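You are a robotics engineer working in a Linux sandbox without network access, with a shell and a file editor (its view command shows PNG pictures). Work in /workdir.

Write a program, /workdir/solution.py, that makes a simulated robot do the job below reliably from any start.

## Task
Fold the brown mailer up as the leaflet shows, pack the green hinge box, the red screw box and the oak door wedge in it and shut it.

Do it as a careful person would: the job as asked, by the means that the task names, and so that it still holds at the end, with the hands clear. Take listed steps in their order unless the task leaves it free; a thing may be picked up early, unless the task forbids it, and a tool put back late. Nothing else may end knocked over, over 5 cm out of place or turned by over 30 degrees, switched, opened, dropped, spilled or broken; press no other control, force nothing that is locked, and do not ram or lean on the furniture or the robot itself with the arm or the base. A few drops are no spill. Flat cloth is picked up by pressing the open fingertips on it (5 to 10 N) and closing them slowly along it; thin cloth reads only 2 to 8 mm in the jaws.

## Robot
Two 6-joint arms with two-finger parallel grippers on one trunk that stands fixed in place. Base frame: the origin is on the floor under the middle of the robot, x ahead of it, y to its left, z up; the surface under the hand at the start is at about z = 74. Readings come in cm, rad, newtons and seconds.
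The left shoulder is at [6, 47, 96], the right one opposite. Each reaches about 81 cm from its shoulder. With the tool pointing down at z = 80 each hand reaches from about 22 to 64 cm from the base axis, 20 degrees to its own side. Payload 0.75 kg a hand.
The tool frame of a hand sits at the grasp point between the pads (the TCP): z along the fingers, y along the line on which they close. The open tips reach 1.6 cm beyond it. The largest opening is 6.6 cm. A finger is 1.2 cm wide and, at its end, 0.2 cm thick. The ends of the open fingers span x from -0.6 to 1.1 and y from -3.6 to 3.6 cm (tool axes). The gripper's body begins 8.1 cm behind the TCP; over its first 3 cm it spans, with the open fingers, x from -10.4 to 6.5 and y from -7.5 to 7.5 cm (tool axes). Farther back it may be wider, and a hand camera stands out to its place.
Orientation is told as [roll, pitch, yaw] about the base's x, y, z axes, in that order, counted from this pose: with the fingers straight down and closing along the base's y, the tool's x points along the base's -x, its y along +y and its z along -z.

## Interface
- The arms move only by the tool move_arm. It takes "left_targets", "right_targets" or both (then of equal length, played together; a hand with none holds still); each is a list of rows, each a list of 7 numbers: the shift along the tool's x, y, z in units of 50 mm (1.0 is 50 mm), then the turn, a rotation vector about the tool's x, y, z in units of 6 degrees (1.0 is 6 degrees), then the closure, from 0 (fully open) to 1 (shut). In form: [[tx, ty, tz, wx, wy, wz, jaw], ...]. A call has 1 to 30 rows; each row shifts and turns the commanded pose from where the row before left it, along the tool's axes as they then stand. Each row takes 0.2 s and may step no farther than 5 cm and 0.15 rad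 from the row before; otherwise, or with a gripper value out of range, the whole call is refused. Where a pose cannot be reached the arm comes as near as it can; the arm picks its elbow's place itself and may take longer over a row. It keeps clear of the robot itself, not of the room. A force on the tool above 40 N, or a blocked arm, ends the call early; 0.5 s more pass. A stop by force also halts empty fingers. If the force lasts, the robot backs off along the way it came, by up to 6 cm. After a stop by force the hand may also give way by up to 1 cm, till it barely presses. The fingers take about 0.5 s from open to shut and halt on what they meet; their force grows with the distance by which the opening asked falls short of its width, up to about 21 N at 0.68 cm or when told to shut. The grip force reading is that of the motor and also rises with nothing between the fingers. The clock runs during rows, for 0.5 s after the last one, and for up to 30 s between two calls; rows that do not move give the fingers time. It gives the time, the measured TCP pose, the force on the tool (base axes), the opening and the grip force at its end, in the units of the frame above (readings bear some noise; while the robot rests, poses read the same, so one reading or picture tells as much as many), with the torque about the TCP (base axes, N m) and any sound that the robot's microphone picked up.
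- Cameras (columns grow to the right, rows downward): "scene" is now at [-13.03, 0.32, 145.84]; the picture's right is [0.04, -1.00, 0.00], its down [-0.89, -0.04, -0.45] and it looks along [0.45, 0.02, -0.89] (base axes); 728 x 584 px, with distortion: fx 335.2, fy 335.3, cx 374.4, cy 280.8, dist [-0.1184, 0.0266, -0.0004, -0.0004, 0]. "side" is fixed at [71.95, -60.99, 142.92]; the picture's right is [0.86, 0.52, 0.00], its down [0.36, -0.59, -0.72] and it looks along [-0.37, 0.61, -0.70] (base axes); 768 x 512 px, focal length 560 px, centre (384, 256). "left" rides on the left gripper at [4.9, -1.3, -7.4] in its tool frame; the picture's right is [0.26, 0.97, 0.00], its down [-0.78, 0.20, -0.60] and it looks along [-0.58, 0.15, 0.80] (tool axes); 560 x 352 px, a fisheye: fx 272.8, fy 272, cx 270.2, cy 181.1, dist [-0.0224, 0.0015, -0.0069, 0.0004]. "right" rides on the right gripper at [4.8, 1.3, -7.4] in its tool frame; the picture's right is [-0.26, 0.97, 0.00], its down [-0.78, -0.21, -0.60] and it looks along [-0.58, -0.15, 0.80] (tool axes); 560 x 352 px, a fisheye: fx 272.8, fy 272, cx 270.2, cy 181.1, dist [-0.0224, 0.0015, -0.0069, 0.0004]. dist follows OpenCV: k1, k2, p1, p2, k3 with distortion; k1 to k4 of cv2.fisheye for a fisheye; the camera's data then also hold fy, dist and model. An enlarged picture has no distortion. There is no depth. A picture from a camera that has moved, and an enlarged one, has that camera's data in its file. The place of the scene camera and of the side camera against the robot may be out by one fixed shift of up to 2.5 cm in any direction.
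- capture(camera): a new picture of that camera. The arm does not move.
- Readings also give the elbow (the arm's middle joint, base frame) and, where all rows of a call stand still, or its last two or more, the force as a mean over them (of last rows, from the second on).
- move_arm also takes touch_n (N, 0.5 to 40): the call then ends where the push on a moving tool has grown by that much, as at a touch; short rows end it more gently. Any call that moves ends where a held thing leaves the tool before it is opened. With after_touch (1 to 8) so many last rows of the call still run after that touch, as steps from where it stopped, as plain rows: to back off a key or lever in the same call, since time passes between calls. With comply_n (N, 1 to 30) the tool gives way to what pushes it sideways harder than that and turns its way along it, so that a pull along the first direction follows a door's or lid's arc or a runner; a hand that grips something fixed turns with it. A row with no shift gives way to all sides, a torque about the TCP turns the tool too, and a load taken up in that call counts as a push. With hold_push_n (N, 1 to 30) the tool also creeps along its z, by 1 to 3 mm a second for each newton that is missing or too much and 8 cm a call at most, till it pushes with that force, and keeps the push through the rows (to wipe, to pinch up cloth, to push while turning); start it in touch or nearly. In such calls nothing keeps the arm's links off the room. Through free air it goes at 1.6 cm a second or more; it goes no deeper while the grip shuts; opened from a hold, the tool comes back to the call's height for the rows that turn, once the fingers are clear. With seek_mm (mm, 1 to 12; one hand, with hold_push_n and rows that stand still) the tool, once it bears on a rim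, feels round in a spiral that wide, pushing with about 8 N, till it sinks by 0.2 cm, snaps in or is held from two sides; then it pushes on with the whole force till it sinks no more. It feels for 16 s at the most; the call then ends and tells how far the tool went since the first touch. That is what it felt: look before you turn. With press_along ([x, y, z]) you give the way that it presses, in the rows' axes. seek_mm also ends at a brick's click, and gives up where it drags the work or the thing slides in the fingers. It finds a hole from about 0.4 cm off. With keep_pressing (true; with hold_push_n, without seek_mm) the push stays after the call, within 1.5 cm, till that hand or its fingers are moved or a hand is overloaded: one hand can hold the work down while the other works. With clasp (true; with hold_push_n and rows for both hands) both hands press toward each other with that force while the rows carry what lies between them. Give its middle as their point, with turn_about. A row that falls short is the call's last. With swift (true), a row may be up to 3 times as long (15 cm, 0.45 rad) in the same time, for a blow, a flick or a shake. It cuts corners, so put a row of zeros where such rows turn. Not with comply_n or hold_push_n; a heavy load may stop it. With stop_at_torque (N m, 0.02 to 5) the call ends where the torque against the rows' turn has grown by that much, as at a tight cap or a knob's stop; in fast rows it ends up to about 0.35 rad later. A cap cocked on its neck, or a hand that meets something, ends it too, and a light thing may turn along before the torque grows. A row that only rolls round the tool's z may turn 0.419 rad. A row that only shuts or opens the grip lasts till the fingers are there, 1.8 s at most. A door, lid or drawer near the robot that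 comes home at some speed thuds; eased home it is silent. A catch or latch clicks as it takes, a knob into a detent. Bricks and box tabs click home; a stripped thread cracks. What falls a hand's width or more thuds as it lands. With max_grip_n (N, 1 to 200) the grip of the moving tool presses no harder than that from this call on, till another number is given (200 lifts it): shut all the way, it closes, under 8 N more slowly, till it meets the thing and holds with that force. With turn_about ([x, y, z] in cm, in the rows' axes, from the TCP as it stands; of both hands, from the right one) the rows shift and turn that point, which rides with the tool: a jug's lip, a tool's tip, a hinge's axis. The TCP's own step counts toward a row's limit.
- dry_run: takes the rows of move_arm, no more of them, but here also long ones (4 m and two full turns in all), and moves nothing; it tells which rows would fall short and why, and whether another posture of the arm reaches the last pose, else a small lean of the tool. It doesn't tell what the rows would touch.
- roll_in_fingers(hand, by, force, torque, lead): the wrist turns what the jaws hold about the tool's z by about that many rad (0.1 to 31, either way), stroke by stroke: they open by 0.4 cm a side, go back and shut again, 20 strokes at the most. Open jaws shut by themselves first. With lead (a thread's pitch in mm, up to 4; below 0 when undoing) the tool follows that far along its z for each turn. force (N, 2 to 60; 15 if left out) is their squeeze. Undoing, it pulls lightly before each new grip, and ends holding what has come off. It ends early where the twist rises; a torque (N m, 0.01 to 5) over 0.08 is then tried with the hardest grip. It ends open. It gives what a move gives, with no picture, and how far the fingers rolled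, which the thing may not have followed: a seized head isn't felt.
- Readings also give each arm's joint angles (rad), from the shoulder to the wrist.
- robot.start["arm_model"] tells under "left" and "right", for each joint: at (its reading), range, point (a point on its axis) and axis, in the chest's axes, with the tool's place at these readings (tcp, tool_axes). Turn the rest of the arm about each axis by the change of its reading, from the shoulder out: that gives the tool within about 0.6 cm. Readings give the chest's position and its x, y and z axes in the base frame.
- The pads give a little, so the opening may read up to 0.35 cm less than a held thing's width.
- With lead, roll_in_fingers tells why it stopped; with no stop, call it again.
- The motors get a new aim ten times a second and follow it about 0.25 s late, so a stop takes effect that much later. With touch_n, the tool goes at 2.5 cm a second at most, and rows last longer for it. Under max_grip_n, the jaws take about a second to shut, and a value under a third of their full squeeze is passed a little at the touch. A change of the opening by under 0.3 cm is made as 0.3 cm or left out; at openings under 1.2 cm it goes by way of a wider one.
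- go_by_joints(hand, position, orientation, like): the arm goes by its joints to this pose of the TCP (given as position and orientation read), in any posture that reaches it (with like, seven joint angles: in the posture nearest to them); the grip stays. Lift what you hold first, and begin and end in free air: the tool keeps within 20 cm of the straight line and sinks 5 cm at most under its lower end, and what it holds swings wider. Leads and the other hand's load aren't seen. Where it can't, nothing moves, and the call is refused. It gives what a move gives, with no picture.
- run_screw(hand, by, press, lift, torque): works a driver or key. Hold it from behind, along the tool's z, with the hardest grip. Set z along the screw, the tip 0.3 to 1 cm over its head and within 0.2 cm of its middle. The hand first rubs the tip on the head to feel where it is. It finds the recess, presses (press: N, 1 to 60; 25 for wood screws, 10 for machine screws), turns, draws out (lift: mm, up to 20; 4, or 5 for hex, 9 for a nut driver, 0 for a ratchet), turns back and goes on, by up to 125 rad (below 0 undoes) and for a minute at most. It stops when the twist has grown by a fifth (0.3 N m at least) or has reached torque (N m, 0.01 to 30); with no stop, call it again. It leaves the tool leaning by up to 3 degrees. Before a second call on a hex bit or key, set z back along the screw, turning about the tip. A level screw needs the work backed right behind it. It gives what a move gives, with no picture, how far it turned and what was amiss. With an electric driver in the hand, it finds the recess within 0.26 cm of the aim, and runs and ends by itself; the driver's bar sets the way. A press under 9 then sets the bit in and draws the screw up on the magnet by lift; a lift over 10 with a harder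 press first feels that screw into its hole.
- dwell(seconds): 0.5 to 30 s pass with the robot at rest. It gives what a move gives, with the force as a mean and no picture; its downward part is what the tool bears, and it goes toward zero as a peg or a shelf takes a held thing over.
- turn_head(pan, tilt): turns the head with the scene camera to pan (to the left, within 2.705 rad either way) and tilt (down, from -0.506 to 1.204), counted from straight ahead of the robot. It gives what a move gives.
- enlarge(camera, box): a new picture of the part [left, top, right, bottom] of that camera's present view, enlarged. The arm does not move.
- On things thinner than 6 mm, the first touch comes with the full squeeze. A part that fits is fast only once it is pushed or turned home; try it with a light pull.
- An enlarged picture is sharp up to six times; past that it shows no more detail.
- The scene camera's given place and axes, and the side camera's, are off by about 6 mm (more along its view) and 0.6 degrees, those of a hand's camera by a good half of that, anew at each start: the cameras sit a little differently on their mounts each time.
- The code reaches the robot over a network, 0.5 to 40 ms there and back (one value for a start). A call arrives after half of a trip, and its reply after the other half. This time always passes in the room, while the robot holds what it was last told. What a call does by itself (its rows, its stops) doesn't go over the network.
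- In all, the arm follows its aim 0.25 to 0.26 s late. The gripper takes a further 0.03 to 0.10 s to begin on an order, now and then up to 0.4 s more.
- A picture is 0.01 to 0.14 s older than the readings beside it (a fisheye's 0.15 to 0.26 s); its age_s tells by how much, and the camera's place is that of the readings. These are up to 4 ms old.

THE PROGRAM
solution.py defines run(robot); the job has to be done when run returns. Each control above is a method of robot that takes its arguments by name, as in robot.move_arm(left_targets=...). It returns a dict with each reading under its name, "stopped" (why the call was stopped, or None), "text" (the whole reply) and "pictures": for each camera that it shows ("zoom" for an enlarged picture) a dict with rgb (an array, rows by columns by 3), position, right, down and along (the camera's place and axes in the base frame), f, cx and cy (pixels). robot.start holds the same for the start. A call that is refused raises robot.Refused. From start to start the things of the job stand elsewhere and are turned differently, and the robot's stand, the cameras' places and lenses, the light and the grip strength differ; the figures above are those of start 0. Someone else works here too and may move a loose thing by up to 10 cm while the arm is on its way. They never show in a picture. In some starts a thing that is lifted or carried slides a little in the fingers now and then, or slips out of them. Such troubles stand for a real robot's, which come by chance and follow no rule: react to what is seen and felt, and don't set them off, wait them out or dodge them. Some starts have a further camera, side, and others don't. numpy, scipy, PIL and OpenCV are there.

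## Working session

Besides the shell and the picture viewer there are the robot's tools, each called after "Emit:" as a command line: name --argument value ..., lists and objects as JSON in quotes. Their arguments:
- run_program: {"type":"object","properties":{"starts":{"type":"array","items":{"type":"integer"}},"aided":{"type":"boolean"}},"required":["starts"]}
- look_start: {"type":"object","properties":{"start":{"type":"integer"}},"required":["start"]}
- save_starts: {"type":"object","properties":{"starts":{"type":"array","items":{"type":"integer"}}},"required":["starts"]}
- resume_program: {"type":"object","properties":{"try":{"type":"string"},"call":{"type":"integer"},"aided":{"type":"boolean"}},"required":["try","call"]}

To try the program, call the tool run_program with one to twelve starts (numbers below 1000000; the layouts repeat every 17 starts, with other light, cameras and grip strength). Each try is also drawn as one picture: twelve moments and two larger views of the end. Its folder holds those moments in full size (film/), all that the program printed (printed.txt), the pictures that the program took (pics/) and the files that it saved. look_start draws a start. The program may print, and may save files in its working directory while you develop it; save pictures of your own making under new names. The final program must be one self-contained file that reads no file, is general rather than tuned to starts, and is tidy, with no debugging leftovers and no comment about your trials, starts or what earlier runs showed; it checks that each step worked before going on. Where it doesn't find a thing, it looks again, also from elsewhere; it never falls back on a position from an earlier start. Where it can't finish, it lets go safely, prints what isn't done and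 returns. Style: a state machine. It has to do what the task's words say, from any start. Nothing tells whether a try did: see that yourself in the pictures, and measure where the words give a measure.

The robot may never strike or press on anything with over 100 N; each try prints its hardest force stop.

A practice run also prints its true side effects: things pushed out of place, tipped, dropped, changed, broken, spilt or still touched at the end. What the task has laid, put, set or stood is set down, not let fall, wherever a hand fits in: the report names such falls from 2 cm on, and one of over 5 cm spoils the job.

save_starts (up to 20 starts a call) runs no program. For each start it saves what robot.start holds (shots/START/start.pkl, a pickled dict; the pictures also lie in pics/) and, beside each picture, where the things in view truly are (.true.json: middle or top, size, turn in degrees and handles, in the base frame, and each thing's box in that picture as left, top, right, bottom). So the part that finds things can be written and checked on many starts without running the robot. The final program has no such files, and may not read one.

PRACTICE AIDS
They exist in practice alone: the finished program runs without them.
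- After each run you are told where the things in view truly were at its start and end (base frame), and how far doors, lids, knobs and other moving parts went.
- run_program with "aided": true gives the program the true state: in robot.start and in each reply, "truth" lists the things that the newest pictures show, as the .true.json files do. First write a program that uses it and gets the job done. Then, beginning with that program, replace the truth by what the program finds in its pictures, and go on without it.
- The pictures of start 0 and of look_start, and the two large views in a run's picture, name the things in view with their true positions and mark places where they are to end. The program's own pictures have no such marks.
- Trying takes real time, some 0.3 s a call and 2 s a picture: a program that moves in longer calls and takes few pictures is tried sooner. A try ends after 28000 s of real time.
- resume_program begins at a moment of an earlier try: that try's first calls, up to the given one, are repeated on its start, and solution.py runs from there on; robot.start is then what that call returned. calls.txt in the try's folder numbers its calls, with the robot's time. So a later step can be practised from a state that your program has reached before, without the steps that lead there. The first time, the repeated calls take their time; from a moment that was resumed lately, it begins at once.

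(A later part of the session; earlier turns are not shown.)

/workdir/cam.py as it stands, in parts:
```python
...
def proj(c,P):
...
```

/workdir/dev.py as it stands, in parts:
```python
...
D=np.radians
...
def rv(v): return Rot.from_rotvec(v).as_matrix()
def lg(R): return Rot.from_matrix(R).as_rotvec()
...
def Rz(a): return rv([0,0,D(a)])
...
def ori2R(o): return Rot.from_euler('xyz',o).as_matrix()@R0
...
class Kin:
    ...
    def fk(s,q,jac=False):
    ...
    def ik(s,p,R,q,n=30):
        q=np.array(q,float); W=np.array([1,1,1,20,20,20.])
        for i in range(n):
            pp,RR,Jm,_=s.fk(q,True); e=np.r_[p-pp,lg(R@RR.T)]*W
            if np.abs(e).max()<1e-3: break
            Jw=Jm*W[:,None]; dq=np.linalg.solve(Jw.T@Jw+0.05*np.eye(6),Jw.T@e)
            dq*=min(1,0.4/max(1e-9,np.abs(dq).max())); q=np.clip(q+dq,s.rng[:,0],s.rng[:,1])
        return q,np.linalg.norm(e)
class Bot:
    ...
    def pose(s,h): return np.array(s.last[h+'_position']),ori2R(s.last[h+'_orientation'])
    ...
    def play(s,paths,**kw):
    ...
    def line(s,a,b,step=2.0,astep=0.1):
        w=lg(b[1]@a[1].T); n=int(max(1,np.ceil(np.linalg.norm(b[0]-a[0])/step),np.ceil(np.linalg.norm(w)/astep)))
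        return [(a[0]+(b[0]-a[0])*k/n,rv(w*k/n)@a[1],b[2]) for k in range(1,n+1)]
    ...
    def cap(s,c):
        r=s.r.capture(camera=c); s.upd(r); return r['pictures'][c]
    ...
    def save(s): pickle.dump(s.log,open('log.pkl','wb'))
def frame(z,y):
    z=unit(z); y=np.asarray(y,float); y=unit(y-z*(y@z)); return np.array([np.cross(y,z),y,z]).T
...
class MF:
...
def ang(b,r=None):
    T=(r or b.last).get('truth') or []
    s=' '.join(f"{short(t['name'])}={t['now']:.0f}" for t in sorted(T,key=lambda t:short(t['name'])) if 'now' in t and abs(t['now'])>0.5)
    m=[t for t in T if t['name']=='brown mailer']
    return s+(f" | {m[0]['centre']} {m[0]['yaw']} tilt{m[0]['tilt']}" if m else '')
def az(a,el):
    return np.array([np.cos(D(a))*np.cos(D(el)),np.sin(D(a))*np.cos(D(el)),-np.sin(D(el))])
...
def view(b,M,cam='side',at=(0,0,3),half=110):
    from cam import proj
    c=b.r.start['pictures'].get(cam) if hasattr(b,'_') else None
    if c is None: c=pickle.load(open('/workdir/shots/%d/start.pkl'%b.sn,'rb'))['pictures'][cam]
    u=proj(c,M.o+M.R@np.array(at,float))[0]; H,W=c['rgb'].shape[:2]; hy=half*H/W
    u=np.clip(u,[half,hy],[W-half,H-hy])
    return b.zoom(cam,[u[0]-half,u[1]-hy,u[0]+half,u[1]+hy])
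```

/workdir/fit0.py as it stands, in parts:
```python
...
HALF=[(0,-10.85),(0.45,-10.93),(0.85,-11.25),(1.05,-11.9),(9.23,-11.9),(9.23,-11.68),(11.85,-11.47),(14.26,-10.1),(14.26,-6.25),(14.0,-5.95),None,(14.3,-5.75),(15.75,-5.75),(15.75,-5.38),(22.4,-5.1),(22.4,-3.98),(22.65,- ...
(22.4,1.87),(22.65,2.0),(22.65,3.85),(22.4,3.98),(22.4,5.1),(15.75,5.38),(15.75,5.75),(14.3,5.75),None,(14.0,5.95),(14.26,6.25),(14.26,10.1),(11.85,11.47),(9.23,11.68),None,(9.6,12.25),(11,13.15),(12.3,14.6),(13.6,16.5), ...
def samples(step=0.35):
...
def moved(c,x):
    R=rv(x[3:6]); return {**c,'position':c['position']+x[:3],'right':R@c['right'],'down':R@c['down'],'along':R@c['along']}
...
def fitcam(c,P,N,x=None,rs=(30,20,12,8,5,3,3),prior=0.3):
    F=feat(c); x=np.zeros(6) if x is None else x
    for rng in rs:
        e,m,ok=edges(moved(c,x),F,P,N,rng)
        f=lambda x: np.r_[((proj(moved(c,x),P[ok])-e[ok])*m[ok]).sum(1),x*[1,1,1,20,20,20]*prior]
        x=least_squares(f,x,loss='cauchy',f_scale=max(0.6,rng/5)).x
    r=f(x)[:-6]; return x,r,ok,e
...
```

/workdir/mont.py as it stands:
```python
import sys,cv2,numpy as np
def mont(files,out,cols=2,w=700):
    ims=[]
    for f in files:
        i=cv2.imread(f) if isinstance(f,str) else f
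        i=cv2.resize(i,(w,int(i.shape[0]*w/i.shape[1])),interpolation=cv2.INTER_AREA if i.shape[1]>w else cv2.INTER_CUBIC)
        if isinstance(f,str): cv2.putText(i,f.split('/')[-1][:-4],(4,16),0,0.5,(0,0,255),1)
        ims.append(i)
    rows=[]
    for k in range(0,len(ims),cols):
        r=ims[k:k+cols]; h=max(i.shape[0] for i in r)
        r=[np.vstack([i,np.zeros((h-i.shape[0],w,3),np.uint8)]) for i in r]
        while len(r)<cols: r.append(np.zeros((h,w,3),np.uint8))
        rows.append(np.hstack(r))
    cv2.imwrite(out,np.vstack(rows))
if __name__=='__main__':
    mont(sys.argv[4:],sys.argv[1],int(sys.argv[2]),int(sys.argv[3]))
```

```bash
cd /workdir; cat > an2.py <<'E'
from fit0 import *; from mont import mont
np.set_printoptions(precision=2,suppress=True,linewidth=200)
P,N,S=samples(); M=MF([32.4,-5.9],-98); Pw=P@M.R.T+M.o; Nw=N@M.R.T
shots=pickle.load(open('runs/004_start6/shots.pkl','rb')); ims=[]; out=[]
for h,c,r in shots:
    x,res,ok,e=fitcam(c,Pw,Nw,rs=(25,25,18,12,8,5,3,3,3),prior=1)
    c2=moved(c,x); im=c['rgb'][...,::-1].copy()
    for u,k in zip(proj(c2,Pw),ok): cv2.circle(im,tuple(np.round(u).astype(int)),1,(0,255,0) if k else (0,0,255),-1)
    ims.append(im)
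    if h!='scene':
        p=np.array(r[h+'_position']); R=ori2R(r[h+'_orientation']); tip=p+R@[0,0,1.6]
        dt=c2['position']+rv(x[3:])@(tip-c['position'])-tip
        print(h,'dtip',dt,'drot',np.degrees(x[3:]),'tool',np.degrees(R.T@x[3:]),'med %.2f'%np.median(np.abs(res)),(np.abs(res)<1).sum(),np.array(r[h+'_joint angles'])[J])
        out.append((h,c,r,x,(np.abs(res)<1).sum()))
    else: print(x[:3],np.degrees(x[3:]))
mont(ims[1:],'v/a.png',5,300); pickle.dump(out,open('cal4.pkl','wb'))
E
python3 an2.py
```

```text
[ 1.43  0.24 -0.72] [ 0.17  0.05 -1.08]
left dtip [ 0.21 -0.6   0.11] drot [ 2.2  -3.83 -0.47] tool [ 2.52 -3.62  0.53] med 0.15 151 [ 1.06  0.99  0.73 -0.01  1.41  2.19]
left dtip [ 0.2  -0.65  0.06] drot [ 1.77 -3.59 -1.47] tool [-1.19 -3.65  1.86] med 0.20 201 [ 1.11  0.74  1.24 -0.04  1.06  1.25]
left dtip [-1.15 -1.64  0.07] drot [ 0.89 -2.24 -3.2 ] tool [1.54 0.38 3.68] med 0.14 172 [ 1.14  0.43  1.81 -1.53  0.29  2.67]
left dtip [-1.1  -1.07 -0.03] drot [ 1.06 -2.03 -3.19] tool [ 0.26 -0.21  3.91] med 0.33 221 [ 1.04  0.57  1.71 -0.09  0.17 -0.04]
left dtip [-0.16 -0.81  0.08] drot [ 2.18 -3.01 -1.84] tool [-2.88  0.43  2.96] med 0.26 235 [ 1.    0.34  1.72 -0.03  0.76 -0.08]
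left dtip [-1.34 -0.94 -0.6 ] drot [ 2.22 -1.5  -2.99] tool [-1.32  1.84  3.32] med 0.23 185 [ 0.93  0.56  1.74  1.45  0.37 -0.64]
left dtip [ 0.13 -0.74  0.19] drot [ 1.36 -3.48 -1.87] tool [-2.97  1.58  2.46] med 0.24 294 [ 1.14  0.39  1.65 -0.17  0.92 -0.55]
left dtip [-1.08 -0.37 -0.41] drot [ 1.52 -1.74 -2.9 ] tool [1.32 0.39 3.44] med 0.17 170 [ 1.04  0.56  1.65  0.91  0.33 -2.02]
left dtip [-0.65 -0.68 -0.26] drot [ 1.54 -2.54 -2.27] tool [-1.21 -0.88  3.43] med 0.19 192 [1.06 0.63 1.52 0.31 0.47 0.75]
left dtip [ 0.31 -0.59  0.15] drot [ 1.57 -2.86 -2.01] tool [ 1.62 -2.58  2.33] med 0.19 145 [ 1.05  0.47  1.65 -0.03  0.91  2.11]
left dtip [-0.15 -0.89  0.14] drot [ 1.39 -2.25 -2.52] tool [ 1.1  -1.    3.34] med 0.18 187 [ 1.01  0.36  1.85 -0.09  0.54  2.36]
left dtip [-0.37 -0.82 -0.14] drot [ 2.12 -2.98 -1.7 ] tool [-0.35 -2.44  3.19] med 0.20 184 [0.97 0.55 1.44 0.03 0.68 1.46]
right dtip [ 0.13 -0.74 -0.18] drot [-0.79  0.18 -3.98] tool [2.97 0.85 2.64] med 0.13 192 [ 0.72  0.29  2.11  1.49  0.62 -2.11]
right dtip [-0.32  0.23  0.77] drot [ 3.15 -0.59 -2.73] tool [ 2.49 -1.73  2.92] med 0.22 171 [ 0.93  0.35  2.    0.26  0.1  -1.  ]
right dtip [ 0.19 -0.34 -0.2 ] drot [-0.83  0.12 -4.49] tool [-0.94 -3.62  2.62] med 0.28 333 [0.75 0.09 2.19 1.47 0.64 0.07]
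right dtip [ 0.27 -0.32  0.04] drot [-0.15 -0.24 -3.93] tool [2.77 0.86 2.66] med 0.15 202 [ 0.69  0.43  1.86  1.1   0.78 -2.13]
right dtip [ 0.17  0.12 -0.11] drot [-0.7  -0.56 -4.27] tool [-1.2  -3.35  2.53] med 0.25 367 [0.46 0.2  2.07 1.05 1.07 0.06]
right dtip [0.1  0.2  0.12] drot [-0.31 -1.37 -4.06] tool [ 1.53 -2.86  2.82] med 0.21 225 [ 0.52  0.43  1.94  0.77  0.88 -0.67]
right dtip [0.14 0.18 0.23] drot [ 0.67 -1.37 -4.13] tool [ 1.44 -3.03  2.85] med 0.30 233 [ 0.68  0.37  1.94  0.74  0.7  -0.6 ]
right dtip [ 0.28 -0.28  0.16] drot [ 0.55 -0.69 -4.36] tool [-2.65 -1.46  3.26] med 0.22 190 [0.59 0.29 2.06 0.92 0.56 0.84]
right dtip [-0.07 -0.38 -0.41] drot [-1.46 -0.26 -3.81] tool [ 3.33 -0.2   2.36] med 0.14 143 [ 0.55  0.22  2.37  1.42  0.9  -1.93]
right dtip [-0.08  0.51 -0.06] drot [ 0.7  -1.82 -3.63] tool [-0.47 -3.37  2.32] med 0.25 257 [ 0.47  0.45  1.66  0.49  1.28 -0.18]
right dtip [0.14 0.15 0.18] drot [ 0.9  -0.45 -3.73] tool [ 2.84 -1.02  2.42] med 0.20 182 [ 0.7   0.38  1.68  0.74  1.11 -1.62]
```

```bash
cd /workdir; cat > an3.py <<'E'
from fit0 import *
np.set_printoptions(precision=2,suppress=True,linewidth=200)
out=pickle.load(open('cal4.pkl','rb')); s=pickle.load(open('shots/6/start.pkl','rb'))
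K={h:Kin(s['arm_model'][h]) for h in ('left','right')}
def grav(K,q):
    p,R,Jm,P=K.fk(q,True); A=Jm[3:].T
    pts=[(1,(P[1]+P[2])/2+0.2*(P[2]-P[1]),0.8),(2,(P[2]+P[3])/2,0.4),(3,(P[3]+P[4])/2,0.35),(4,(P[4]+P[5])/2,0.12),(5,p+R@[-1.5,0,-10],0.6)]
    return np.array([sum(A[i]@np.cross(c-P[i],[0,0,-9.81*m])/100 for l,c,m in pts if l>=i) for i in range(6)])
def run(use):
  def f(z,show=False):
    res=[]
    for h,c,r,x,n in out:
        y=z[3:27] if h=='left' else z[27:51]
        q=np.array(r[h+'_joint angles'])[J]; p,R=K[h].fk(q); g=grav(K[h],q)
        p2,R2=K[h].fk(q+D(y[:6]+use[0]*y[12:18]*g+use[1]*y[18:24]*np.tanh(g/0.05)))
        pr=np.array(r[h+'_position']); Rr=ori2R(r[h+'_orientation'])
        lc=Rr.T@(c['position']-pr)
        pc=pr+(p2-p)+R2@R.T@Rr@(lc+y[6:9]); dR=R2@R.T@Rr@rv(D(y[9:12]))@Rr.T
        o=np.array([32.4,-5.9,74]); pm=Rz(z[2])@(c['position']+x[:3]-o)+o+[z[0],z[1],0]
        e=np.r_[pc-pm,np.degrees(lg(dR@(Rz(z[2])@rv(x[3:])).T))]
        if show: print(h,e,g)
        res+=list(e*[20,20,20,4,4,4])
    pri=np.r_[[1/0.04,1/0.04,1/0.3],np.tile(np.r_[[1/2]*6,[1/0.3]*3,[1/0.4]*3,[1/1]*6,[1/0.5]*6],2)]
    return np.r_[res,z*pri]
  z=least_squares(f,np.zeros(51)).x; e=f(z,use==(1,1))[:-51].reshape(-1,6)/[20,20,20,4,4,4]
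  print(use,'rms',np.sqrt((e**2).mean(0)),z[:3]); print(z[3:27].reshape(4,6)); print(z[27:].reshape(4,6))
for u in ((0,0),(1,0),(1,1)): run(u)
E
python3 an3.py
```

```text
(0, 0) rms [0.09 0.12 0.1  0.29 0.22 0.16] [0.09 0.16 0.32]
[[ 1.52  1.15 -1.28 -4.35  0.06  1.9 ]
 [ 0.03 -0.12 -0.32 -0.27 -0.06 -0.05]
 [ 0.   -0.   -0.   -0.   -0.   -0.  ]
 [ 0.   -0.   -0.   -0.    0.    0.  ]]
[[ 0.51 -1.16  1.42  0.95 -3.31  1.96]
 [ 0.08  0.12  0.13 -0.07 -0.28  0.06]
 [ 0.    0.    0.    0.    0.    0.  ]
 [ 0.    0.    0.    0.    0.    0.  ]]
(1, 0) rms [0.09 0.12 0.08 0.28 0.2  0.13] [0.08 0.13 0.3 ]
[[ 1.54  2.05 -2.39 -4.39  0.08  1.93]
 [ 0.02 -0.11 -0.37 -0.28 -0.06 -0.06]
 [-0.   -0.1   0.31 -0.43  0.1  -0.17]
 [ 0.    0.    0.   -0.    0.    0.  ]]
[[ 0.47 -1.4   1.32  1.44 -3.29  1.93]
 [ 0.07  0.11  0.16 -0.06 -0.33  0.06]
 [ 0.    0.03  0.08  1.88  0.21  0.04]
 [ 0.    0.    0.    0.    0.    0.  ]]
left [-0.01  0.16 -0.05 -0.21  0.09 -0.01] [ 0.    8.93  3.29  0.08 -0.04  0.  ]
left [-0.1   0.01  0.    0.01 -0.02 -0.13] [0.   8.1  3.18 0.1  0.09 0.01]
left [-0.13  0.09  0.2  -0.41  0.13 -0.03] [ 0.    6.69  3.15  0.21 -0.14  0.06]
left [-0.01 -0.04 -0.09 -0.14 -0.06  0.24] [ 0.    7.26  3.05 -0.    0.48 -0.01]
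left [ 0.16  0.15 -0.1  -0.38  0.03 -0.05] [ 0.    6.37  3.28  0.    0.3  -0.  ]
left [ 0.05  0.25  0.05 -0.42  0.18 -0.3 ] [ 0.    7.18  3.02 -0.13 -0.05  0.06]
left [ 0.    0.   -0.02 -0.26 -0.15 -0.01] [ 0.    6.55  3.19  0.03  0.18 -0.02]
left [-0.1  -0.19 -0.13 -0.34  0.02 -0.02] [ 0.    7.31  3.12 -0.2   0.15 -0.05]
left [-0.09 -0.02  0.07  0.14  0.24 -0.24] [ 0.    7.68  3.19 -0.01  0.35  0.04]
left [ 0.02 -0.16 -0.1   0.22 -0.12 -0.19] [0.   6.67 2.88 0.08 0.02 0.01]
left [ 0.08 -0.06 -0.05  0.15  0.04 -0.19] [0.   6.1  2.89 0.08 0.19 0.03]
left [ 0.13  0.06  0.14 -0.08  0.43 -0.13] [0.   7.51 3.4  0.07 0.31 0.04]
right [-0.03  0.1  -0.05 -0.24  0.16  0.02] [ 0.    5.51  2.65 -0.28 -0.28 -0.  ]
right [ 0.17 -0.16 -0.03  0.34  0.3   0.06] [ 0.    6.02  2.86 -0.05  0.44 -0.04]
right [ 0.14 -0.17  0.05 -0.19  0.38  0.09] [ 0.    4.69  2.98 -0.24 -0.16  0.06]
right [-0.09  0.1  -0.03 -0.11 -0.09  0.05] [ 0.    6.33  2.74 -0.35 -0.18 -0.01]
right [-0.01 -0.01 -0.01 -0.38 -0.02  0.2 ] [ 0.    5.07  2.7  -0.35 -0.19  0.06]
right [ 0.02 -0.1  -0.07  0.31 -0.15  0.07] [ 0.    6.05  2.47 -0.25 -0.09  0.05]
right [ 0.01 -0.11  0.02  0.26  0.06  0.1 ] [ 0.    6.    2.74 -0.21  0.06  0.04]
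right [-0.02  0.14  0.09 -0.49 -0.36  0.04] [ 0.    5.5   2.64 -0.14  0.04  0.03]
right [ 0.06 -0.05  0.02 -0.47  0.31  0.15] [ 0.    4.41  1.95 -0.28 -0.42  0.04]
right [ 0.05  0.1   0.1  -0.06 -0.07  0.04] [ 0.    6.53  2.86 -0.25 -0.1   0.04]
right [-0.16  0.13 -0.04 -0.22 -0.23  0.04] [ 0.    6.38  3.06 -0.41 -0.09  0.01]
(1, 1) rms [0.09 0.12 0.08 0.28 0.2  0.13] [0.09 0.13 0.29]
[[ 1.54  1.93 -2.27 -4.36  0.1   1.92]
 [ 0.02 -0.11 -0.37 -0.28 -0.05 -0.06]
 [ 0.   -0.1   0.31 -0.   -0.2  -0.02]
 [-0.    0.12 -0.14 -0.08  0.08 -0.07]]
[[ 0.47 -1.33  1.25  1.53 -3.3   1.91]
 [ 0.07  0.11  0.16 -0.06 -0.33  0.06]
 [-0.    0.03  0.08  1.9   0.24 -0.05]
 [ 0.   -0.08  0.08  0.08 -0.01  0.05]]
```

```bash
cd /workdir
cat >> dev.py <<'E'
OFF6={'left':D([1.52,1.15,-1.28,-4.35,0.06,1.9]),'right':D([0.51,-1.16,1.42,0.95,-3.31,1.96])}
DB=np.array([3,11,9,6,6,8])/1000.
class Bot2(Bot):
    """Works in true poses: joint offsets and friction are compensated."""
    def __init__(s,robot,off=OFF6,sn=6):
        s.off=off; s.sn=sn; Bot.__init__(s,robot)
        s.want={};s.qw={};s.fr={}
        for h in s.cmd: s.sync(h)
    def sync(s,h):
        s.cmd[h]=s.pose(h); s.qw[h]=s.q(h)+s.off[h]; s.want[h]=s.kin[h].fk(s.qw[h]); s.fr[h]=np.zeros(6)
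    def true(s,h): return s.kin[h].fk(s.q(h)+s.off[h])
    def path(s,h,wps,step=2.0,astep=0.1):
        a=(*s.want[h],s.jaw[h]); out=[]
        for w in wps:
            b=(np.array(w[0],float),a[1] if w[1] is None else w[1],w[2]); out+=s.line(a,b,step,astep); a=b
        return out
    def rows(s,h,qs,jaws):
        K=s.kin[h]; out=[]; prev=s.cmd[h]
        for q,j in zip(qs,jaws):
            s.fr[h]=np.clip(s.fr[h]+2*(q-s.qw[h]),-DB,DB); s.qw[h]=q
            p,R=K.fk(q-s.off[h]+s.fr[h]); out.append((p,R,j))
        s.want[h]=K.fk(s.qw[h]); return out
    def run(s,paths,**kw):
        t0=len(s.log); ok=s.play(paths,**kw)
        if not ok:
            for h in s.cmd: s.sync(h)
        else:
            for h in paths:
                if any(h in k and 'reach' in k for e in s.log[t0:] for k in e['r']): s.sync(h)
        return ok
    def go(s,step=2.0,astep=0.1,kw={},**wps):
        paths={}
        for h,w in wps.items():
            path=s.path(h,w,step,astep); q=s.qw[h]; qs=[]
            for p,R,j in path:
                q,e=s.kin[h].ik(p,R,q); qs.append(q)
                if e>0.1: raise RuntimeError(f'unreachable {h} {p} {q} {e}')
            paths[h]=s.rows(h,qs,[x[2] for x in path])
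        return s.run(paths,**kw)
    def solve(s,h,wp,flip=None):
        K=s.kin[h]; best=[]; sg=1 if h=='right' else -1
        for r5 in (0,1.3,-1.3):
            for r7 in (-2,0,2):
                q,e=K.ik(wp[0],wp[1],[0.8,0.4,1.7,r5,0.9,r7],60)
                if e<0.02 and (np.abs(q-s.off[h]-K.rng.mean(1))<np.diff(K.rng)[:,0]/2-0.05).all(): best.append((np.abs(q-s.qw[h]).sum()*0.2+abs(q[3])+(q[4]<0),tuple(q)))
        if not best: raise RuntimeError(f'no posture {h} {wp[0]}')
        return np.array(min(best)[1])
    def goq(s,**wps):
        paths={}
        for h,wp in wps.items():
            q1=s.solve(h,wp); q0=s.qw[h]; K=s.kin[h]; n=1
            print('goq',h,np.round(q1,2))
            while True:
                qs=[q0+(q1-q0)*k/n for k in range(n+1)]; P=[K.fk(q) for q in qs]
                if all(np.linalg.norm(a[0]-b[0])<3.5 and np.linalg.norm(lg(a[1]@b[1].T))<0.115 for a,b in zip(P,P[1:])) and np.abs(q1-q0).max()/n<0.15: break
                n+=1+n//6
            paths[h]=s.rows(h,qs[1:],[wp[2]]*n)
        return s.run(paths)
def tipof(M,b,h,side=0):
    p,R=b.true(h); return np.round(M.R.T@(p+R@[0,side*b.last[h+'_grip_width']/2,1.6]-M.o),2)
np.set_printoptions(precision=2,suppress=True,linewidth=200)
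E
cat > solution.py <<'E'
import sys; sys.path.insert(0,'/workdir')
from dev import *
def run(robot):
    b=Bot2(robot); M=MF([32.4,-5.9],-98)
    RR=frame(az(170,80),az(80,0))
    RL=frame(az(0,38),[0,0,1])
    if RL[1,0]>0: RL=RL@Rz(180)
    side=-1 if RL[2,1]>0 else 1
    b.goq(left=M.wp((-26,0,8),RL,0.3,side),right=M.wp((0,0,8),RR,1))
    def rep(s=''): print(s,b.last['t'],'L',tipof(M,b,'left',side),b.last['left_contact_force'],'R',tipof(M,b,'right'),b.last['right_contact_force'],ang(b))
    rep()
    for z in (1.5,0.6,0.3,0.0):
        b.go(right=[M.wp((0,0,z),RR,1)],left=[M.wp((-23.5,0,z),RL,0.3,side)],step=1); rep(z)
    for z in (-0.3,-0.6):
        b.go(right=[M.wp((0,0,z),RR,1)],step=1); rep(z)
    for x in (22.5,22.0,21.5,21):
        b.go(left=[M.wp((-x,0,0.0),RL,0.3,side)],step=0.4); rep(x)
    b.cap('left')
    for a in (3,6,10,15,20,25,30,40,50):
        r=11.5
        b.go(left=[M.wp((-9.58-r*np.cos(D(a)),0,r*np.sin(D(a))),RL,0.3,side)],step=0.6); rep(a)
    view(b,M,'scene',at=(-15,0,4),half=70)
    b.go(left=[M.wp((-24,0,12),RL,0.3,side)],step=0.6); rep('off')
    view(b,M,'scene',at=(-15,0,4),half=70)
    b.save()
E
cat > rp.sh <<'E'
#!/bin/bash
d=$(ls -d runs/* | sort | tail -1); echo $d
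python3 mont.py v/a.png ${1:-3} ${2:-500} $(ls $d/pics/*.png | grep -v /000_ | tail -${3:-12})
E
chmod +x rp.sh
```

```text
(no output)
```

Emit:
run_program --starts '[6]' --aided true

```text
start 6: the program ran to its end; ended at 26 s after 24 calls; force stops 0; side effects: hp mailer is still touched; picture: runs/008_start6/film.png
truly, at the start (base frame, cm): brown mailer middle [32.4, -5.9, 74.1], turned -98.0 degrees; green hinge box middle [24.9, 40.8, 74.9], turned -17.0 degrees; brown mailer inside top [32.8, -5.9, 74.3], turned -98.0 degrees; red screw box middle [28.6, -34.8, 74.9], turned -167.0 degrees; oak door wedge middle [42.0, -30.8, 74.9], turned 155.0 degrees; brown mailer right back ear middle [39.4, -18.7, 74.1], turned to 0.0 degrees (shut 90.0, open 0.0); brown mailer right lid wing middle [48.3, -18.9, 74.1], turned to 0.0 degrees (shut 90.0, open 0.0); brown mailer right wall top middle [30.2, -22.0, 74.1], turned to 0.0 degrees (shut 90.0, open 0.0); brown mailer left outer wall middle [34.1, 6.7, 74.1], turned to -0.0 degrees (shut 90.0, open 0.0); brown mailer right inner wall middle [29.7, -25.4, 74.1], turned to 0.0 degrees (shut 90.0, open 0.0); brown mailer left wall top middle [34.6, 10.2, 74.1], turned to 0.0 degrees (shut 90.0, open 0.0); brown mailer right outer wall middle [30.7, -18.5, 74.1], turned to -0.0 degrees (shut 90.0, open 0.0); brown mailer left inner wall middle [35.0, 13.6, 74.1], turned to 0.0 degrees (shut 90.0, open 0.0); brown mailer left back ear middle [42.6, 4.6, 74.1], turned to 0.0 degrees (shut 90.0, open 0.0); brown mailer left front ear middle [25.4, 6.9, 74.1], turned to -0.0 degrees (shut 90.0, open 0.0); brown mailer back wall middle [41.1, -7.1, 74.1], turned to -0.0 degrees (shut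 90.0, open 0.0)
truly, at the end (base frame, cm): brown mailer middle [32.6, -5.5, 74.1], turned -98.0 degrees; green hinge box middle [24.9, 40.8, 74.9], turned -17.0 degrees; brown mailer inside top [33.0, -5.5, 74.3], turned -98.0 degrees; red screw box middle [28.6, -34.8, 74.9], turned -167.0 degrees; oak door wedge middle [42.0, -30.8, 74.9], turned 155.0 degrees; brown mailer front wall middle [23.9, -4.3, 74.2], turned to 0.1 degrees (shut 90.0, open 0.0); brown mailer back wall middle [41.4, -6.7, 74.1], turned to 0.0 degrees (shut 90.0, open 0.0); brown mailer right outer wall middle [30.9, -18.1, 74.2], turned to 0.3 degrees (shut 90.0, open 0.0); brown mailer left outer wall middle [34.4, 7.2, 74.1], turned to 0.0 degrees (shut 90.0, open 0.0); brown mailer right front ear middle [22.5, -15.9, 74.2], turned to 0.0 degrees (shut 90.0, open 0.0); brown mailer right back ear middle [39.6, -18.3, 74.2], turned to 0.0 degrees (shut 90.0, open 0.0); brown mailer left front ear middle [25.6, 7.3, 74.2], turned to 0.0 degrees (shut 90.0, open 0.0); brown mailer left inner wall middle [35.3, 14.0, 74.2], turned to 0.0 degrees (shut 90.0, open 0.0); brown mailer left back ear middle [42.8, 5.0, 74.2], turned to 0.0 degrees (shut 90.0, open 0.0); brown mailer right wall top middle [30.4, -21.6, 74.2], turned to -0.0 degrees (shut 90.0, open 0.0); brown mailer left wall top middle [34.8, 10.6, 74.2], turned to -0.0 degrees (shut 90.0, open 0.0)
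truly, parts that move: brown mailer right back ear turns from 90 (shut) to 0 (open) degrees: 0 at the start, 0 to 0 on the way, 0 at the end; brown mailer right lid wing turns from 90 (shut) to 0 (open) degrees: 0 at the start, 0 to 0 on the way, 0 at the end; brown mailer right wall top turns from 90 (shut) to 0 (open) degrees: 0 at the start, 0 to 0 on the way, -0 at the end; brown mailer left outer wall turns from 90 (shut) to 0 (open) degrees: -0 at the start, -0 to -0 on the way, 0 at the end; brown mailer right inner wall turns from 90 (shut) to 0 (open) degrees: 0 at the start, 0 to 0 on the way, 0 at the end; brown mailer left wall top turns from 90 (shut) to 0 (open) degrees: 0 at the start, 0 to 0 on the way, -0 at the end; brown mailer right outer wall turns from 90 (shut) to 0 (open) degrees: -0 at the start, -0 to 0.3 on the way, 0.3 at the end; brown mailer left inner wall turns from 90 (shut) to 0 (open) degrees: 0 at the start, 0 to 0 on the way, 0 at the end
.4 L [-23.25   0.18   1.56] [-2.0, 2.2, 2.3] R [0.13 0.04 1.31] [0.9, 0.6, 0.8]  | [32.4, -5.9, 74.1] -98.0 tilt0
0.6 7.1 L [-23.22   0.2    0.77] [-2.9, 1.6, 2.7] R [0.1  0.07 0.69] [-2.1, -2.9, 10.2]  | [32.4, -5.9, 74.1] -98.0 tilt0
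0.3 7.8 L [-23.17   0.32   0.54] [-1.7, 0.9, 3.3] R [0.04 0.1  0.61] [-2.4, -5.2, 12.3]  | [32.4, -5.8, 74.1] -98.0 tilt0
0.0 8.5 L [-23.2    0.22   0.21] [-2.4, 1.5, 2.6] R [0.   0.12 0.62] [-4.4, -7.3, 19.2]  | [32.5, -5.7, 74.1] -98.0 tilt0
-0.3 9.3 L [-23.13   0.16   0.21] [-2.2, 1.0, 3.0] R [-0.06  0.13  0.63] [-6.9, -10.0, 22.2]  | [32.5, -5.7, 74.1] -98.0 tilt0
-0.6 10.0 L [-23.14   0.14   0.17] [-2.3, 1.5, 2.3] R [-0.17  0.19  0.6 ] [-6.9, -9.9, 24.1]  | [32.6, -5.6, 74.1] -98.0 tilt0
22.5 11.1 L [-22.32   0.36   0.16] [-3.9, 2.7, 4.1] R [-0.18  0.18  0.6 ] [-7.1, -11.1, 24.4]  | [32.6, -5.6, 74.1] -98.0 tilt0
22.0 12.1 L [-21.89   0.33   0.17] [-3.0, 1.9, 2.9] R [-0.18  0.18  0.6 ] [-7.9, -9.9, 23.4]  | [32.6, -5.6, 74.1] -98.0 tilt0
21.5 13.0 L [-21.38   0.31   0.15] [-2.0, 2.6, 2.5] R [-0.18  0.18  0.6 ] [-7.2, -9.7, 24.1]  | [32.6, -5.6, 74.1] -98.0 tilt0
21 13.9 L [-20.81   0.4    0.16] [-2.7, 3.4, 3.2] R [-0.22  0.2   0.61] [-6.0, -10.2, 23.1]  | [32.6, -5.6, 74.1] -98.0 tilt0
3 15.0 L [-20.85   0.14   0.69] [3.0, -0.8, -4.5] R [-0.29  0.24  0.66] [-6.7, -9.5, 23.3]  | [32.6, -5.5, 74.1] -98.0 tilt0
6 15.9 L [-20.92  -0.11   1.2 ] [3.5, -1.7, -5.0] R [-0.29  0.24  0.66] [-6.5, -9.8, 24.4]  | [32.6, -5.5, 74.1] -98.0 tilt0
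10 16.8 L [-20.8   -0.28   1.84] [0.8, -0.9, -4.0] R [-0.29  0.24  0.66] [-5.6, -9.2, 22.4]  | [32.6, -5.5, 74.1] -98.0 tilt0
15 17.7 L [-20.63  -0.11   2.91] [2.6, 0.0, -5.0] R [-0.29  0.24  0.66] [-5.7, -8.8, 23.9]  | [32.6, -5.5, 74.1] -98.0 tilt0
20 18.7 L [-20.32  -0.2    3.77] [1.1, -0.9, -3.8] R [-0.29  0.24  0.66] [-6.5, -8.7, 23.5]  | [32.6, -5.5, 74.1] -98.0 tilt0
25 19.7 L [-19.99  -0.3    4.65] [-0.4, 0.5, -3.1] R [-0.27  0.23  0.61] [-6.2, -9.6, 23.8]  | [32.6, -5.5, 74.1] -98.0 tilt0
30 20.6 L [-19.53   0.17   5.74] [-0.7, 0.1, -3.5] R [-0.27  0.23  0.61] [-6.4, -8.6, 23.3]  | [32.6, -5.5, 74.1] -98.0 tilt0
40 21.9 L [-18.29   0.11   7.36] [-0.5, 1.2, -4.0] R [-0.27  0.23  0.61] [-6.2, -8.9, 22.8]  | [32.6, -5.5, 74.1] -98.0 tilt0
50 23.3 L [-16.92   0.21   8.88] [-0.5, 0.8, -3.2] R [-0.35  0.26  0.66] [-6.3, -9.0, 22.5]  | [32.6, -5.5, 74.1] -98.0 tilt0
off 26.5 L [-23.67  -0.42  12.07] [4.2, -2.4, -2.8] R [-0.35  0.26  0.66] [-6.1, -8.4, 23.3]  | [32.6, -5.5, 74.1] -98.0 tilt0
```

```bash
cd /workdir; cat > solution.py <<'E'
import sys; sys.path.insert(0,'/workdir')
from dev import *
def run(robot):
    b=Bot2(robot); M=MF([32.4,-5.9],-98)
    RR=frame(az(170,80),az(80,0))
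    RL=frame(az(0,38),[0,0,1])
    if RL[1,0]>0: RL=RL@Rz(180)
    side=-1 if RL[2,1]>0 else 1
    b.goq(left=M.wp((-26,0,8),RL,0.3,side),right=M.wp((0,0,8),RR,1))
    def rep(s=''): print(s,'L',tipof(M,b,'left',side),b.last['left_contact_force'],ang(b))
    b.go(right=[M.wp((0,0,1.5),RR,1)],left=[M.wp((-23.5,0,1),RL,0.3,side)],step=1.5)
    b.go(right=[M.wp((0,0,0.1),RR,1)],left=[M.wp((-23.5,0,-0.6),RL,0.3,side)],step=0.4); rep()
    z0=tipof(M,b,'left',side)[2]-0.15
    for x in (22.5,22.0,21.5,21):
        b.go(left=[M.wp((-x,0,z0),RL,0.3,side)],step=0.4); rep(x)
    b.cap('left')
    for a in (3,6,10,15,20,25,30,40,50):
        r=11.5
        b.go(left=[M.wp((-9.58-r*np.cos(D(a)),0,z0+r*np.sin(D(a))),RL,0.3,side)],step=0.6); rep(a)
    view(b,M,'scene',at=(-15,0,4),half=70)
    b.go(left=[M.wp((-24,0,12),RL,0.3,side)],step=0.6); rep('off')
    view(b,M,'scene',at=(-15,0,4),half=70)
    b.save()
E
```

```text
(no output)
```

Emit:
run_program --starts '[6]' --aided true

```text
start 6: the program ran to its end; ended at 24 s after 20 calls; force stops 0; side effects: hp mailer is still touched; picture: runs/009_start6/film.png
truly, at the start (base frame, cm): brown mailer middle [32.4, -5.9, 74.1], turned -98.0 degrees; green hinge box middle [24.9, 40.8, 74.9], turned -17.0 degrees; brown mailer inside top [32.8, -5.9, 74.3], turned -98.0 degrees; red screw box middle [28.6, -34.8, 74.9], turned -167.0 degrees; oak door wedge middle [42.0, -30.8, 74.9], turned 155.0 degrees; brown mailer right back ear middle [39.4, -18.7, 74.1], turned to 0.0 degrees (shut 90.0, open 0.0); brown mailer right lid wing middle [48.3, -18.9, 74.1], turned to 0.0 degrees (shut 90.0, open 0.0); brown mailer right wall top middle [30.2, -22.0, 74.1], turned to 0.0 degrees (shut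 90.0, open 0.0); brown mailer left outer wall middle [34.1, 6.7, 74.1], turned to -0.0 degrees (shut 90.0, open 0.0); brown mailer right inner wall middle [29.7, -25.4, 74.1], turned to 0.0 degrees (shut 90.0, open 0.0); brown mailer left wall top middle [34.6, 10.2, 74.1], turned to 0.0 degrees (shut 90.0, open 0.0); brown mailer right outer wall middle [30.7, -18.5, 74.1], turned to -0.0 degrees (shut 90.0, open 0.0); brown mailer left inner wall middle [35.0, 13.6, 74.1], turned to 0.0 degrees (shut 90.0, open 0.0); brown mailer left back ear middle [42.6, 4.6, 74.1], turned to 0.0 degrees (shut 90.0, open 0.0); brown mailer left front ear middle [25.4, 6.9, 74.1], turned to -0.0 degrees (shut 90.0, open 0.0); brown mailer back wall middle [41.1, -7.1, 74.1], turned to -0.0 degrees (shut 90.0, open 0.0)
truly, at the end (base frame, cm): brown mailer middle [32.5, -5.9, 74.1], turned -98.0 degrees; green hinge box middle [24.9, 40.8, 74.9], turned -17.0 degrees; brown mailer inside top [32.9, -5.9, 74.3], turned -98.0 degrees; red screw box middle [28.6, -34.8, 74.9], turned -167.0 degrees; oak door wedge middle [42.0, -30.8, 74.9], turned 155.0 degrees; brown mailer front wall middle [23.8, -4.7, 74.2], turned to 0.1 degrees (shut 90.0, open 0.0); brown mailer back wall middle [41.2, -7.1, 74.1], turned to 0.0 degrees (shut 90.0, open 0.0); brown mailer right outer wall middle [30.7, -18.5, 74.2], turned to 0.2 degrees (shut 90.0, open 0.0); brown mailer left outer wall middle [34.3, 6.8, 74.2], turned to 0.8 degrees (shut 90.0, open 0.0); brown mailer right front ear middle [22.3, -16.3, 74.2], turned to 0.0 degrees (shut 90.0, open 0.0); brown mailer right back ear middle [39.4, -18.7, 74.1], turned to 0.0 degrees (shut 90.0, open 0.0); brown mailer left front ear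 middle [25.5, 7.0, 74.2], turned to 0.0 degrees (shut 90.0, open 0.0); brown mailer left back ear middle [42.7, 4.6, 74.2], turned to 0.0 degrees (shut 90.0, open 0.0); brown mailer left inner wall middle [35.2, 13.6, 74.2], turned to -1.2 degrees (shut 90.0, open 0.0); brown mailer right wall top middle [30.2, -21.9, 74.2], turned to -0.0 degrees (shut 90.0, open 0.0); brown mailer left wall top middle [34.7, 10.2, 74.2], turned to -0.4 degrees (shut 90.0, open 0.0)
truly, parts that move: brown mailer right back ear turns from 90 (shut) to 0 (open) degrees: 0 at the start, 0 to 0 on the way, 0 at the end; brown mailer right lid wing turns from 90 (shut) to 0 (open) degrees: 0 at the start, 0 to 0 on the way, 0 at the end; brown mailer right wall top turns from 90 (shut) to 0 (open) degrees: 0 at the start, 0 to 0 on the way, -0 at the end; brown mailer left outer wall turns from 90 (shut) to 0 (open) degrees: -0 at the start, -0 to 1.7 on the way, 0.8 at the end; brown mailer right inner wall turns from 90 (shut) to 0 (open) degrees: 0 at the start, 0 to 0 on the way, 0 at the end; brown mailer left wall top turns from 90 (shut) to 0 (open) degrees: 0 at the start, -0.4 to 15.3 on the way, -0.4 at the end; brown mailer right outer wall turns from 90 (shut) to 0 (open) degrees: -0 at the start, -0 to 0.2 on the way, 0.2 at the end; brown mailer left inner wall turns from 90 (shut) to 0 (open) degrees: 0 at the start, -1.2 to 14.9 on the way, -1.2 at the end
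goq left [ 0.35  0.39  2.13  1.29  0.93 -0.79]
goq right [0.98 0.51 1.62 0.06 0.84 2.82]
 L [-23.16   0.2   -0.19] [-4.6, 5.3, 9.1]  | [32.4, -5.8, 74.1] -98.0 tilt0
22.5 L [-22.76   0.61  -0.15] [-1.6, 3.9, 2.5]  | [32.4, -5.8, 74.1] -98.0 tilt0
22.0 L [-22.71   0.83  -0.16] [-2.4, 8.0, 6.4]  | [32.4, -5.8, 74.1] -98.0 tilt0
21.5 L [-22.73   1.12  -0.15] [-2.5, 11.4, 7.2]  | [32.4, -5.8, 74.1] -98.0 tilt0
21 L [-22.6    1.59  -0.12] [-2.7, 14.6, 11.1]  | [32.5, -5.9, 74.1] -98.0 tilt0
3 L [-22.64   1.28  -0.07] [5.2, 7.9, -3.9]  | [32.5, -5.9, 74.1] -98.0 tilt0
6 L [-22.61   1.1    0.49] [4.8, 7.5, -3.5] lI=2 lT=2 | [32.5, -5.9, 74.1] -98.0 tilt0
10 L [-22.44   1.04   1.36] [4.7, 6.8, -3.5] lI=6 lT=6 | [32.5, -5.9, 74.1] -98.0 tilt0
15 L [-22.04   1.05   2.53] [4.4, 5.1, -2.1] lI=12 lT=11 | [32.5, -5.9, 74.1] -98.0 tilt0
20 L [-21.59   1.09   3.61] [6.3, 4.9, -2.3] lI=15 lO=2 lT=15 | [32.5, -5.9, 74.1] -98.0 tilt0
25 L [-19.98  -0.3    4.29] [0.1, -0.6, -4.3] lI=-1 lO=1 | [32.5, -5.9, 74.1] -98.0 tilt0
30 L [-19.5   -0.01   5.37] [-0.7, 0.4, -3.4] lI=-1 lO=1 | [32.5, -5.9, 74.1] -98.0 tilt0
40 L [-18.35   0.09   7.03] [-0.4, 0.6, -3.3] lI=-1 lO=1 | [32.5, -5.9, 74.1] -98.0 tilt0
50 L [-17.03   0.07   8.39] [0.1, 1.7, -3.8] lI=-1 lO=1 | [32.5, -5.9, 74.1] -98.0 tilt0
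off L [-23.74  -0.36  11.96] [4.1, -2.8, -4.1] lI=-1 lO=1 | [32.5, -5.9, 74.1] -98.0 tilt0
```

```bash
cd /workdir
cat > solution.py <<'E'
import sys; sys.path.insert(0,'/workdir')
from dev import *
def run(robot):
    b=Bot2(robot); M=MF([32.4,-5.9],-98)
    RR=frame(az(170,80),az(80,0))
    def RL(p):
        R=frame(az(0,p),az(0,p-90))
        return R@Rz(180) if R[1,0]>0 else R
    side=-1 if RL(40)[2,1]>0 else 1
    b.goq(left=M.wp((-26,0,8),RL(83),0,side),right=M.wp((0,0,8),RR,1))
    def rep(s=''): print(s,'L',tipof(M,b,'left',side),b.last['left_contact_force'],ang(b).split('|')[0])
    b.go(right=[M.wp((0,0,1.5),RR,1)],left=[M.wp((-23.5,0,1.2),RL(83),0,side)],step=1.5)
    b.go(right=[M.wp((0,0,0.1),RR,1)],left=[M.wp((-23.5,0,-0.3),RL(83),0,side)],step=0.4); rep()
    z0=tipof(M,b,'left',side)[2]-0.3
    b.go(left=[M.wp((-21,0,z0),RL(83),0,side)],step=0.4); rep()
    for p in (70,55,45,35):
        z0=tipof(M,b,'left',side)[2]-0.3
        b.go(left=[M.wp((-21,0,z0),RL(p),0,side)],step=0.4,astep=0.05); rep(p)
    b.cap('left')
    for a in (10,20,30,40,50,60,70):
        r=4.8
        b.go(left=[M.wp((-16.2-r*np.cos(D(a)),0,(r+a/80)*np.sin(D(a))),RL(35+a/3),0,side)],step=0.6); rep(a)
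    view(b,M,'scene',at=(-15,0,4),half=70)
    b.go(left=[M.wp((-22,0,12),RL(50),0,side)],step=0.6); rep('off')
    view(b,M,'scene',at=(-15,0,4),half=70)
    b.save()
E
```

```text
(no output)
```

Emit:
run_program --starts '[6]' --aided true

```text
start 6: the program ran to its end; ended at 25 s after 19 calls; force stops 0; side effects: hp mailer is still touched; picture: runs/010_start6/film.png
truly, at the start (base frame, cm): brown mailer middle [32.4, -5.9, 74.1], turned -98.0 degrees; green hinge box middle [24.9, 40.8, 74.9], turned -17.0 degrees; brown mailer inside top [32.8, -5.9, 74.3], turned -98.0 degrees; red screw box middle [28.6, -34.8, 74.9], turned -167.0 degrees; oak door wedge middle [42.0, -30.8, 74.9], turned 155.0 degrees; brown mailer right back ear middle [39.4, -18.7, 74.1], turned to 0.0 degrees (shut 90.0, open 0.0); brown mailer right lid wing middle [48.3, -18.9, 74.1], turned to 0.0 degrees (shut 90.0, open 0.0); brown mailer right wall top middle [30.2, -22.0, 74.1], turned to 0.0 degrees (shut 90.0, open 0.0); brown mailer left outer wall middle [34.1, 6.7, 74.1], turned to -0.0 degrees (shut 90.0, open 0.0); brown mailer right inner wall middle [29.7, -25.4, 74.1], turned to 0.0 degrees (shut 90.0, open 0.0); brown mailer left wall top middle [34.6, 10.2, 74.1], turned to 0.0 degrees (shut 90.0, open 0.0); brown mailer right outer wall middle [30.7, -18.5, 74.1], turned to -0.0 degrees (shut 90.0, open 0.0); brown mailer left inner wall middle [35.0, 13.6, 74.1], turned to 0.0 degrees (shut 90.0, open 0.0); brown mailer left back ear middle [42.6, 4.6, 74.1], turned to 0.0 degrees (shut 90.0, open 0.0); brown mailer left front ear middle [25.4, 6.9, 74.1], turned to -0.0 degrees (shut 90.0, open 0.0); brown mailer back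 wall middle [41.1, -7.1, 74.1], turned to -0.0 degrees (shut 90.0, open 0.0)
truly, at the end (base frame, cm): brown mailer middle [32.7, -6.0, 74.1], turned -99.0 degrees; green hinge box middle [24.9, 40.8, 74.9], turned -17.0 degrees; brown mailer inside top [33.1, -6.1, 74.3], turned -99.0 degrees; red screw box middle [28.6, -34.8, 74.9], turned -167.0 degrees; oak door wedge middle [42.0, -30.8, 74.9], turned 155.0 degrees; brown mailer front wall middle [24.0, -4.7, 74.2], turned to 0.2 degrees (shut 90.0, open 0.0); brown mailer back wall middle [41.4, -7.3, 74.1], turned to 0.0 degrees (shut 90.0, open 0.0); brown mailer right outer wall middle [30.7, -18.6, 74.2], turned to 0.3 degrees (shut 90.0, open 0.0); brown mailer left outer wall middle [34.6, 6.6, 74.1], turned to 0.0 degrees (shut 90.0, open 0.0); brown mailer right front ear middle [22.3, -16.3, 74.2], turned to 0.0 degrees (shut 90.0, open 0.0); brown mailer right back ear middle [39.4, -18.9, 74.2], turned to 0.0 degrees (shut 90.0, open 0.0); brown mailer left front ear middle [25.9, 6.9, 74.2], turned to 0.0 degrees (shut 90.0, open 0.0); brown mailer left back ear middle [43.0, 4.3, 74.2], turned to 0.1 degrees (shut 90.0, open 0.0); brown mailer left inner wall middle [35.7, 13.4, 74.2], turned to 0.4 degrees (shut 90.0, open 0.0); brown mailer right wall top middle [30.2, -22.0, 74.2], turned to -0.0 degrees (shut 90.0, open 0.0); brown mailer left wall top middle [35.1, 10.0, 74.2], turned to 0.2 degrees (shut 90.0, open 0.0)
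truly, parts that move: brown mailer right back ear turns from 90 (shut) to 0 (open) degrees: 0 at the start, 0 to 0 on the way, 0 at the end; brown mailer right lid wing turns from 90 (shut) to 0 (open) degrees: 0 at the start, 0 to 0 on the way, 0 at the end; brown mailer right wall top turns from 90 (shut) to 0 (open) degrees: 0 at the start, 0 to 0 on the way, -0 at the end; brown mailer left outer wall turns from 90 (shut) to 0 (open) degrees: -0 at the start, -0 to 2.2 on the way, 0 at the end; brown mailer right inner wall turns from 90 (shut) to 0 (open) degrees: 0 at the start, 0 to 0 on the way, 0 at the end; brown mailer left wall top turns from 90 (shut) to 0 (open) degrees: 0 at the start, -0.4 to 1.5 on the way, 0.2 at the end; brown mailer right outer wall turns from 90 (shut) to 0 (open) degrees: -0 at the start, -0 to 0.3 on the way, 0.3 at the end; brown mailer left inner wall turns from 90 (shut) to 0 (open) degrees: 0 at the start, -0.6 to 1.2 on the way, 0.4 at the end
goq left [0.75 0.38 1.82 0.13 0.87 0.53]
goq right [0.98 0.51 1.62 0.06 0.84 2.82]
 L [-23.14   0.28  -0.05] [-1.7, 1.4, 2.0]  
 L [-22.66   0.02  -0.41] [-7.8, 14.9, 10.5]  
70 L [-22.59   0.23  -0.28] [-4.4, 15.3, 19.0]  
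55 L [-22.44   0.68  -0.16] [-0.6, 11.9, 8.5] lO=1 
45 L [-22.5    0.8   -0.11] [-4.1, 18.9, 18.9] lO=1 
35 L [-22.48   0.83  -0.16] [-1.1, 16.6, 14.8] lI=-1 lO=1 
10 L [-22.48   0.8    0.54] [4.8, 7.7, -4.3] lI=1 lO=2 lT=2 
20 L [-20.42   0.05   1.86] [-1.4, -0.3, -4.1]  
30 L [-20.22   0.03   2.66] [0.0, 0.5, -4.5]  
40 L [-19.84   0.03   3.51] [-0.7, -0.1, -3.5]  
50 L [-19.28   0.14   4.22] [0.0, 1.1, -3.9]  
60 L [-18.57   0.09   4.79] [0.6, 0.4, -3.2]  
70 L [-17.81   0.03   5.34] [-0.6, 0.2, -2.7]  
off L [-21.82  -0.34  12.01] [2.9, -3.2, -1.2]
```

```bash
cd /workdir; cat > an4.py <<'E'
from dev import *
s=pickle.load(open('shots/6/start.pkl','rb'))
for h in ('left','right'):
    K=Kin(s['arm_model'][h]); A=[];B=[]
    for run in ('004','007','008','009','010'):
        L=pickle.load(open(f'runs/{run}_start6/log.pkl','rb'))
        for e in L:
            r=e['r']; q=np.array(r[h+'_joint angles'])[J]; p,R,Jm,_=K.fk(q,True)
            pm=np.array(r[h+'_position']); Rm=ori2R(r[h+'_orientation'])
            qm,_=K.ik(pm,Rm,q,200); qc,_=K.ik(*e['cmd'][h],q,200)
            if abs(q[4])<0.4 or np.abs(qc-qm).max()>0.15: continue
            W=np.r_[np.array(r[h+'_contact_force'])/100,r[h+'_torque']]
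            A.append(qc-qm); B.append(-Jm.T@W)
    A=np.array(A);B=np.array(B); print(h,len(A))
    for j in range(6):
        c=np.polyfit(A[:,j],B[:,j],1); print(j,'k %.1f off %.2f'%tuple(c),'res %.2f'%np.std(B[:,j]-np.polyval(c,A[:,j])),'range',np.round([A[:,j].min(),A[:,j].max()],3),np.round([B[:,j].min(),B[:,j].max()],2))
E
python3 an4.py
```

```text
left 89
0 k 76.5 off 0.06 res 0.52 range [-0.01  0.06] [-0.52  4.7 ]
1 k 114.0 off 0.20 res 1.03 range [-0.02  0.03] [-1.93  6.24]
2 k 62.9 off -0.18 res 0.99 range [-0.02  0.02] [-4.54  1.87]
3 k 16.7 off 0.30 res 0.27 range [-0.02  0.03] [-0.32  1.  ]
4 k 57.4 off 0.29 res 0.78 range [-0.04  0.02] [-3.14  2.03]
5 k 5.8 off 0.00 res 0.07 range [-0.02  0.02] [-0.32  0.22]
right 69
0 k 36.0 off 0.02 res 0.30 range [-0.    0.01] [-0.51  1.28]
1 k 245.8 off 0.20 res 0.65 range [-0.    0.04] [-0.45  9.26]
2 k 27.2 off 0.65 res 0.36 range [-0.01  0.01] [-0.08  1.58]
3 k 4.7 off -0.03 res 0.11 range [-0.    0.02] [-0.2   0.33]
4 k 78.3 off -0.02 res 0.34 range [-0.02  0.01] [-2.21  0.82]
5 k 4.4 off 0.02 res 0.03 range [-0.02  0.01] [-0.08  0.08]
```

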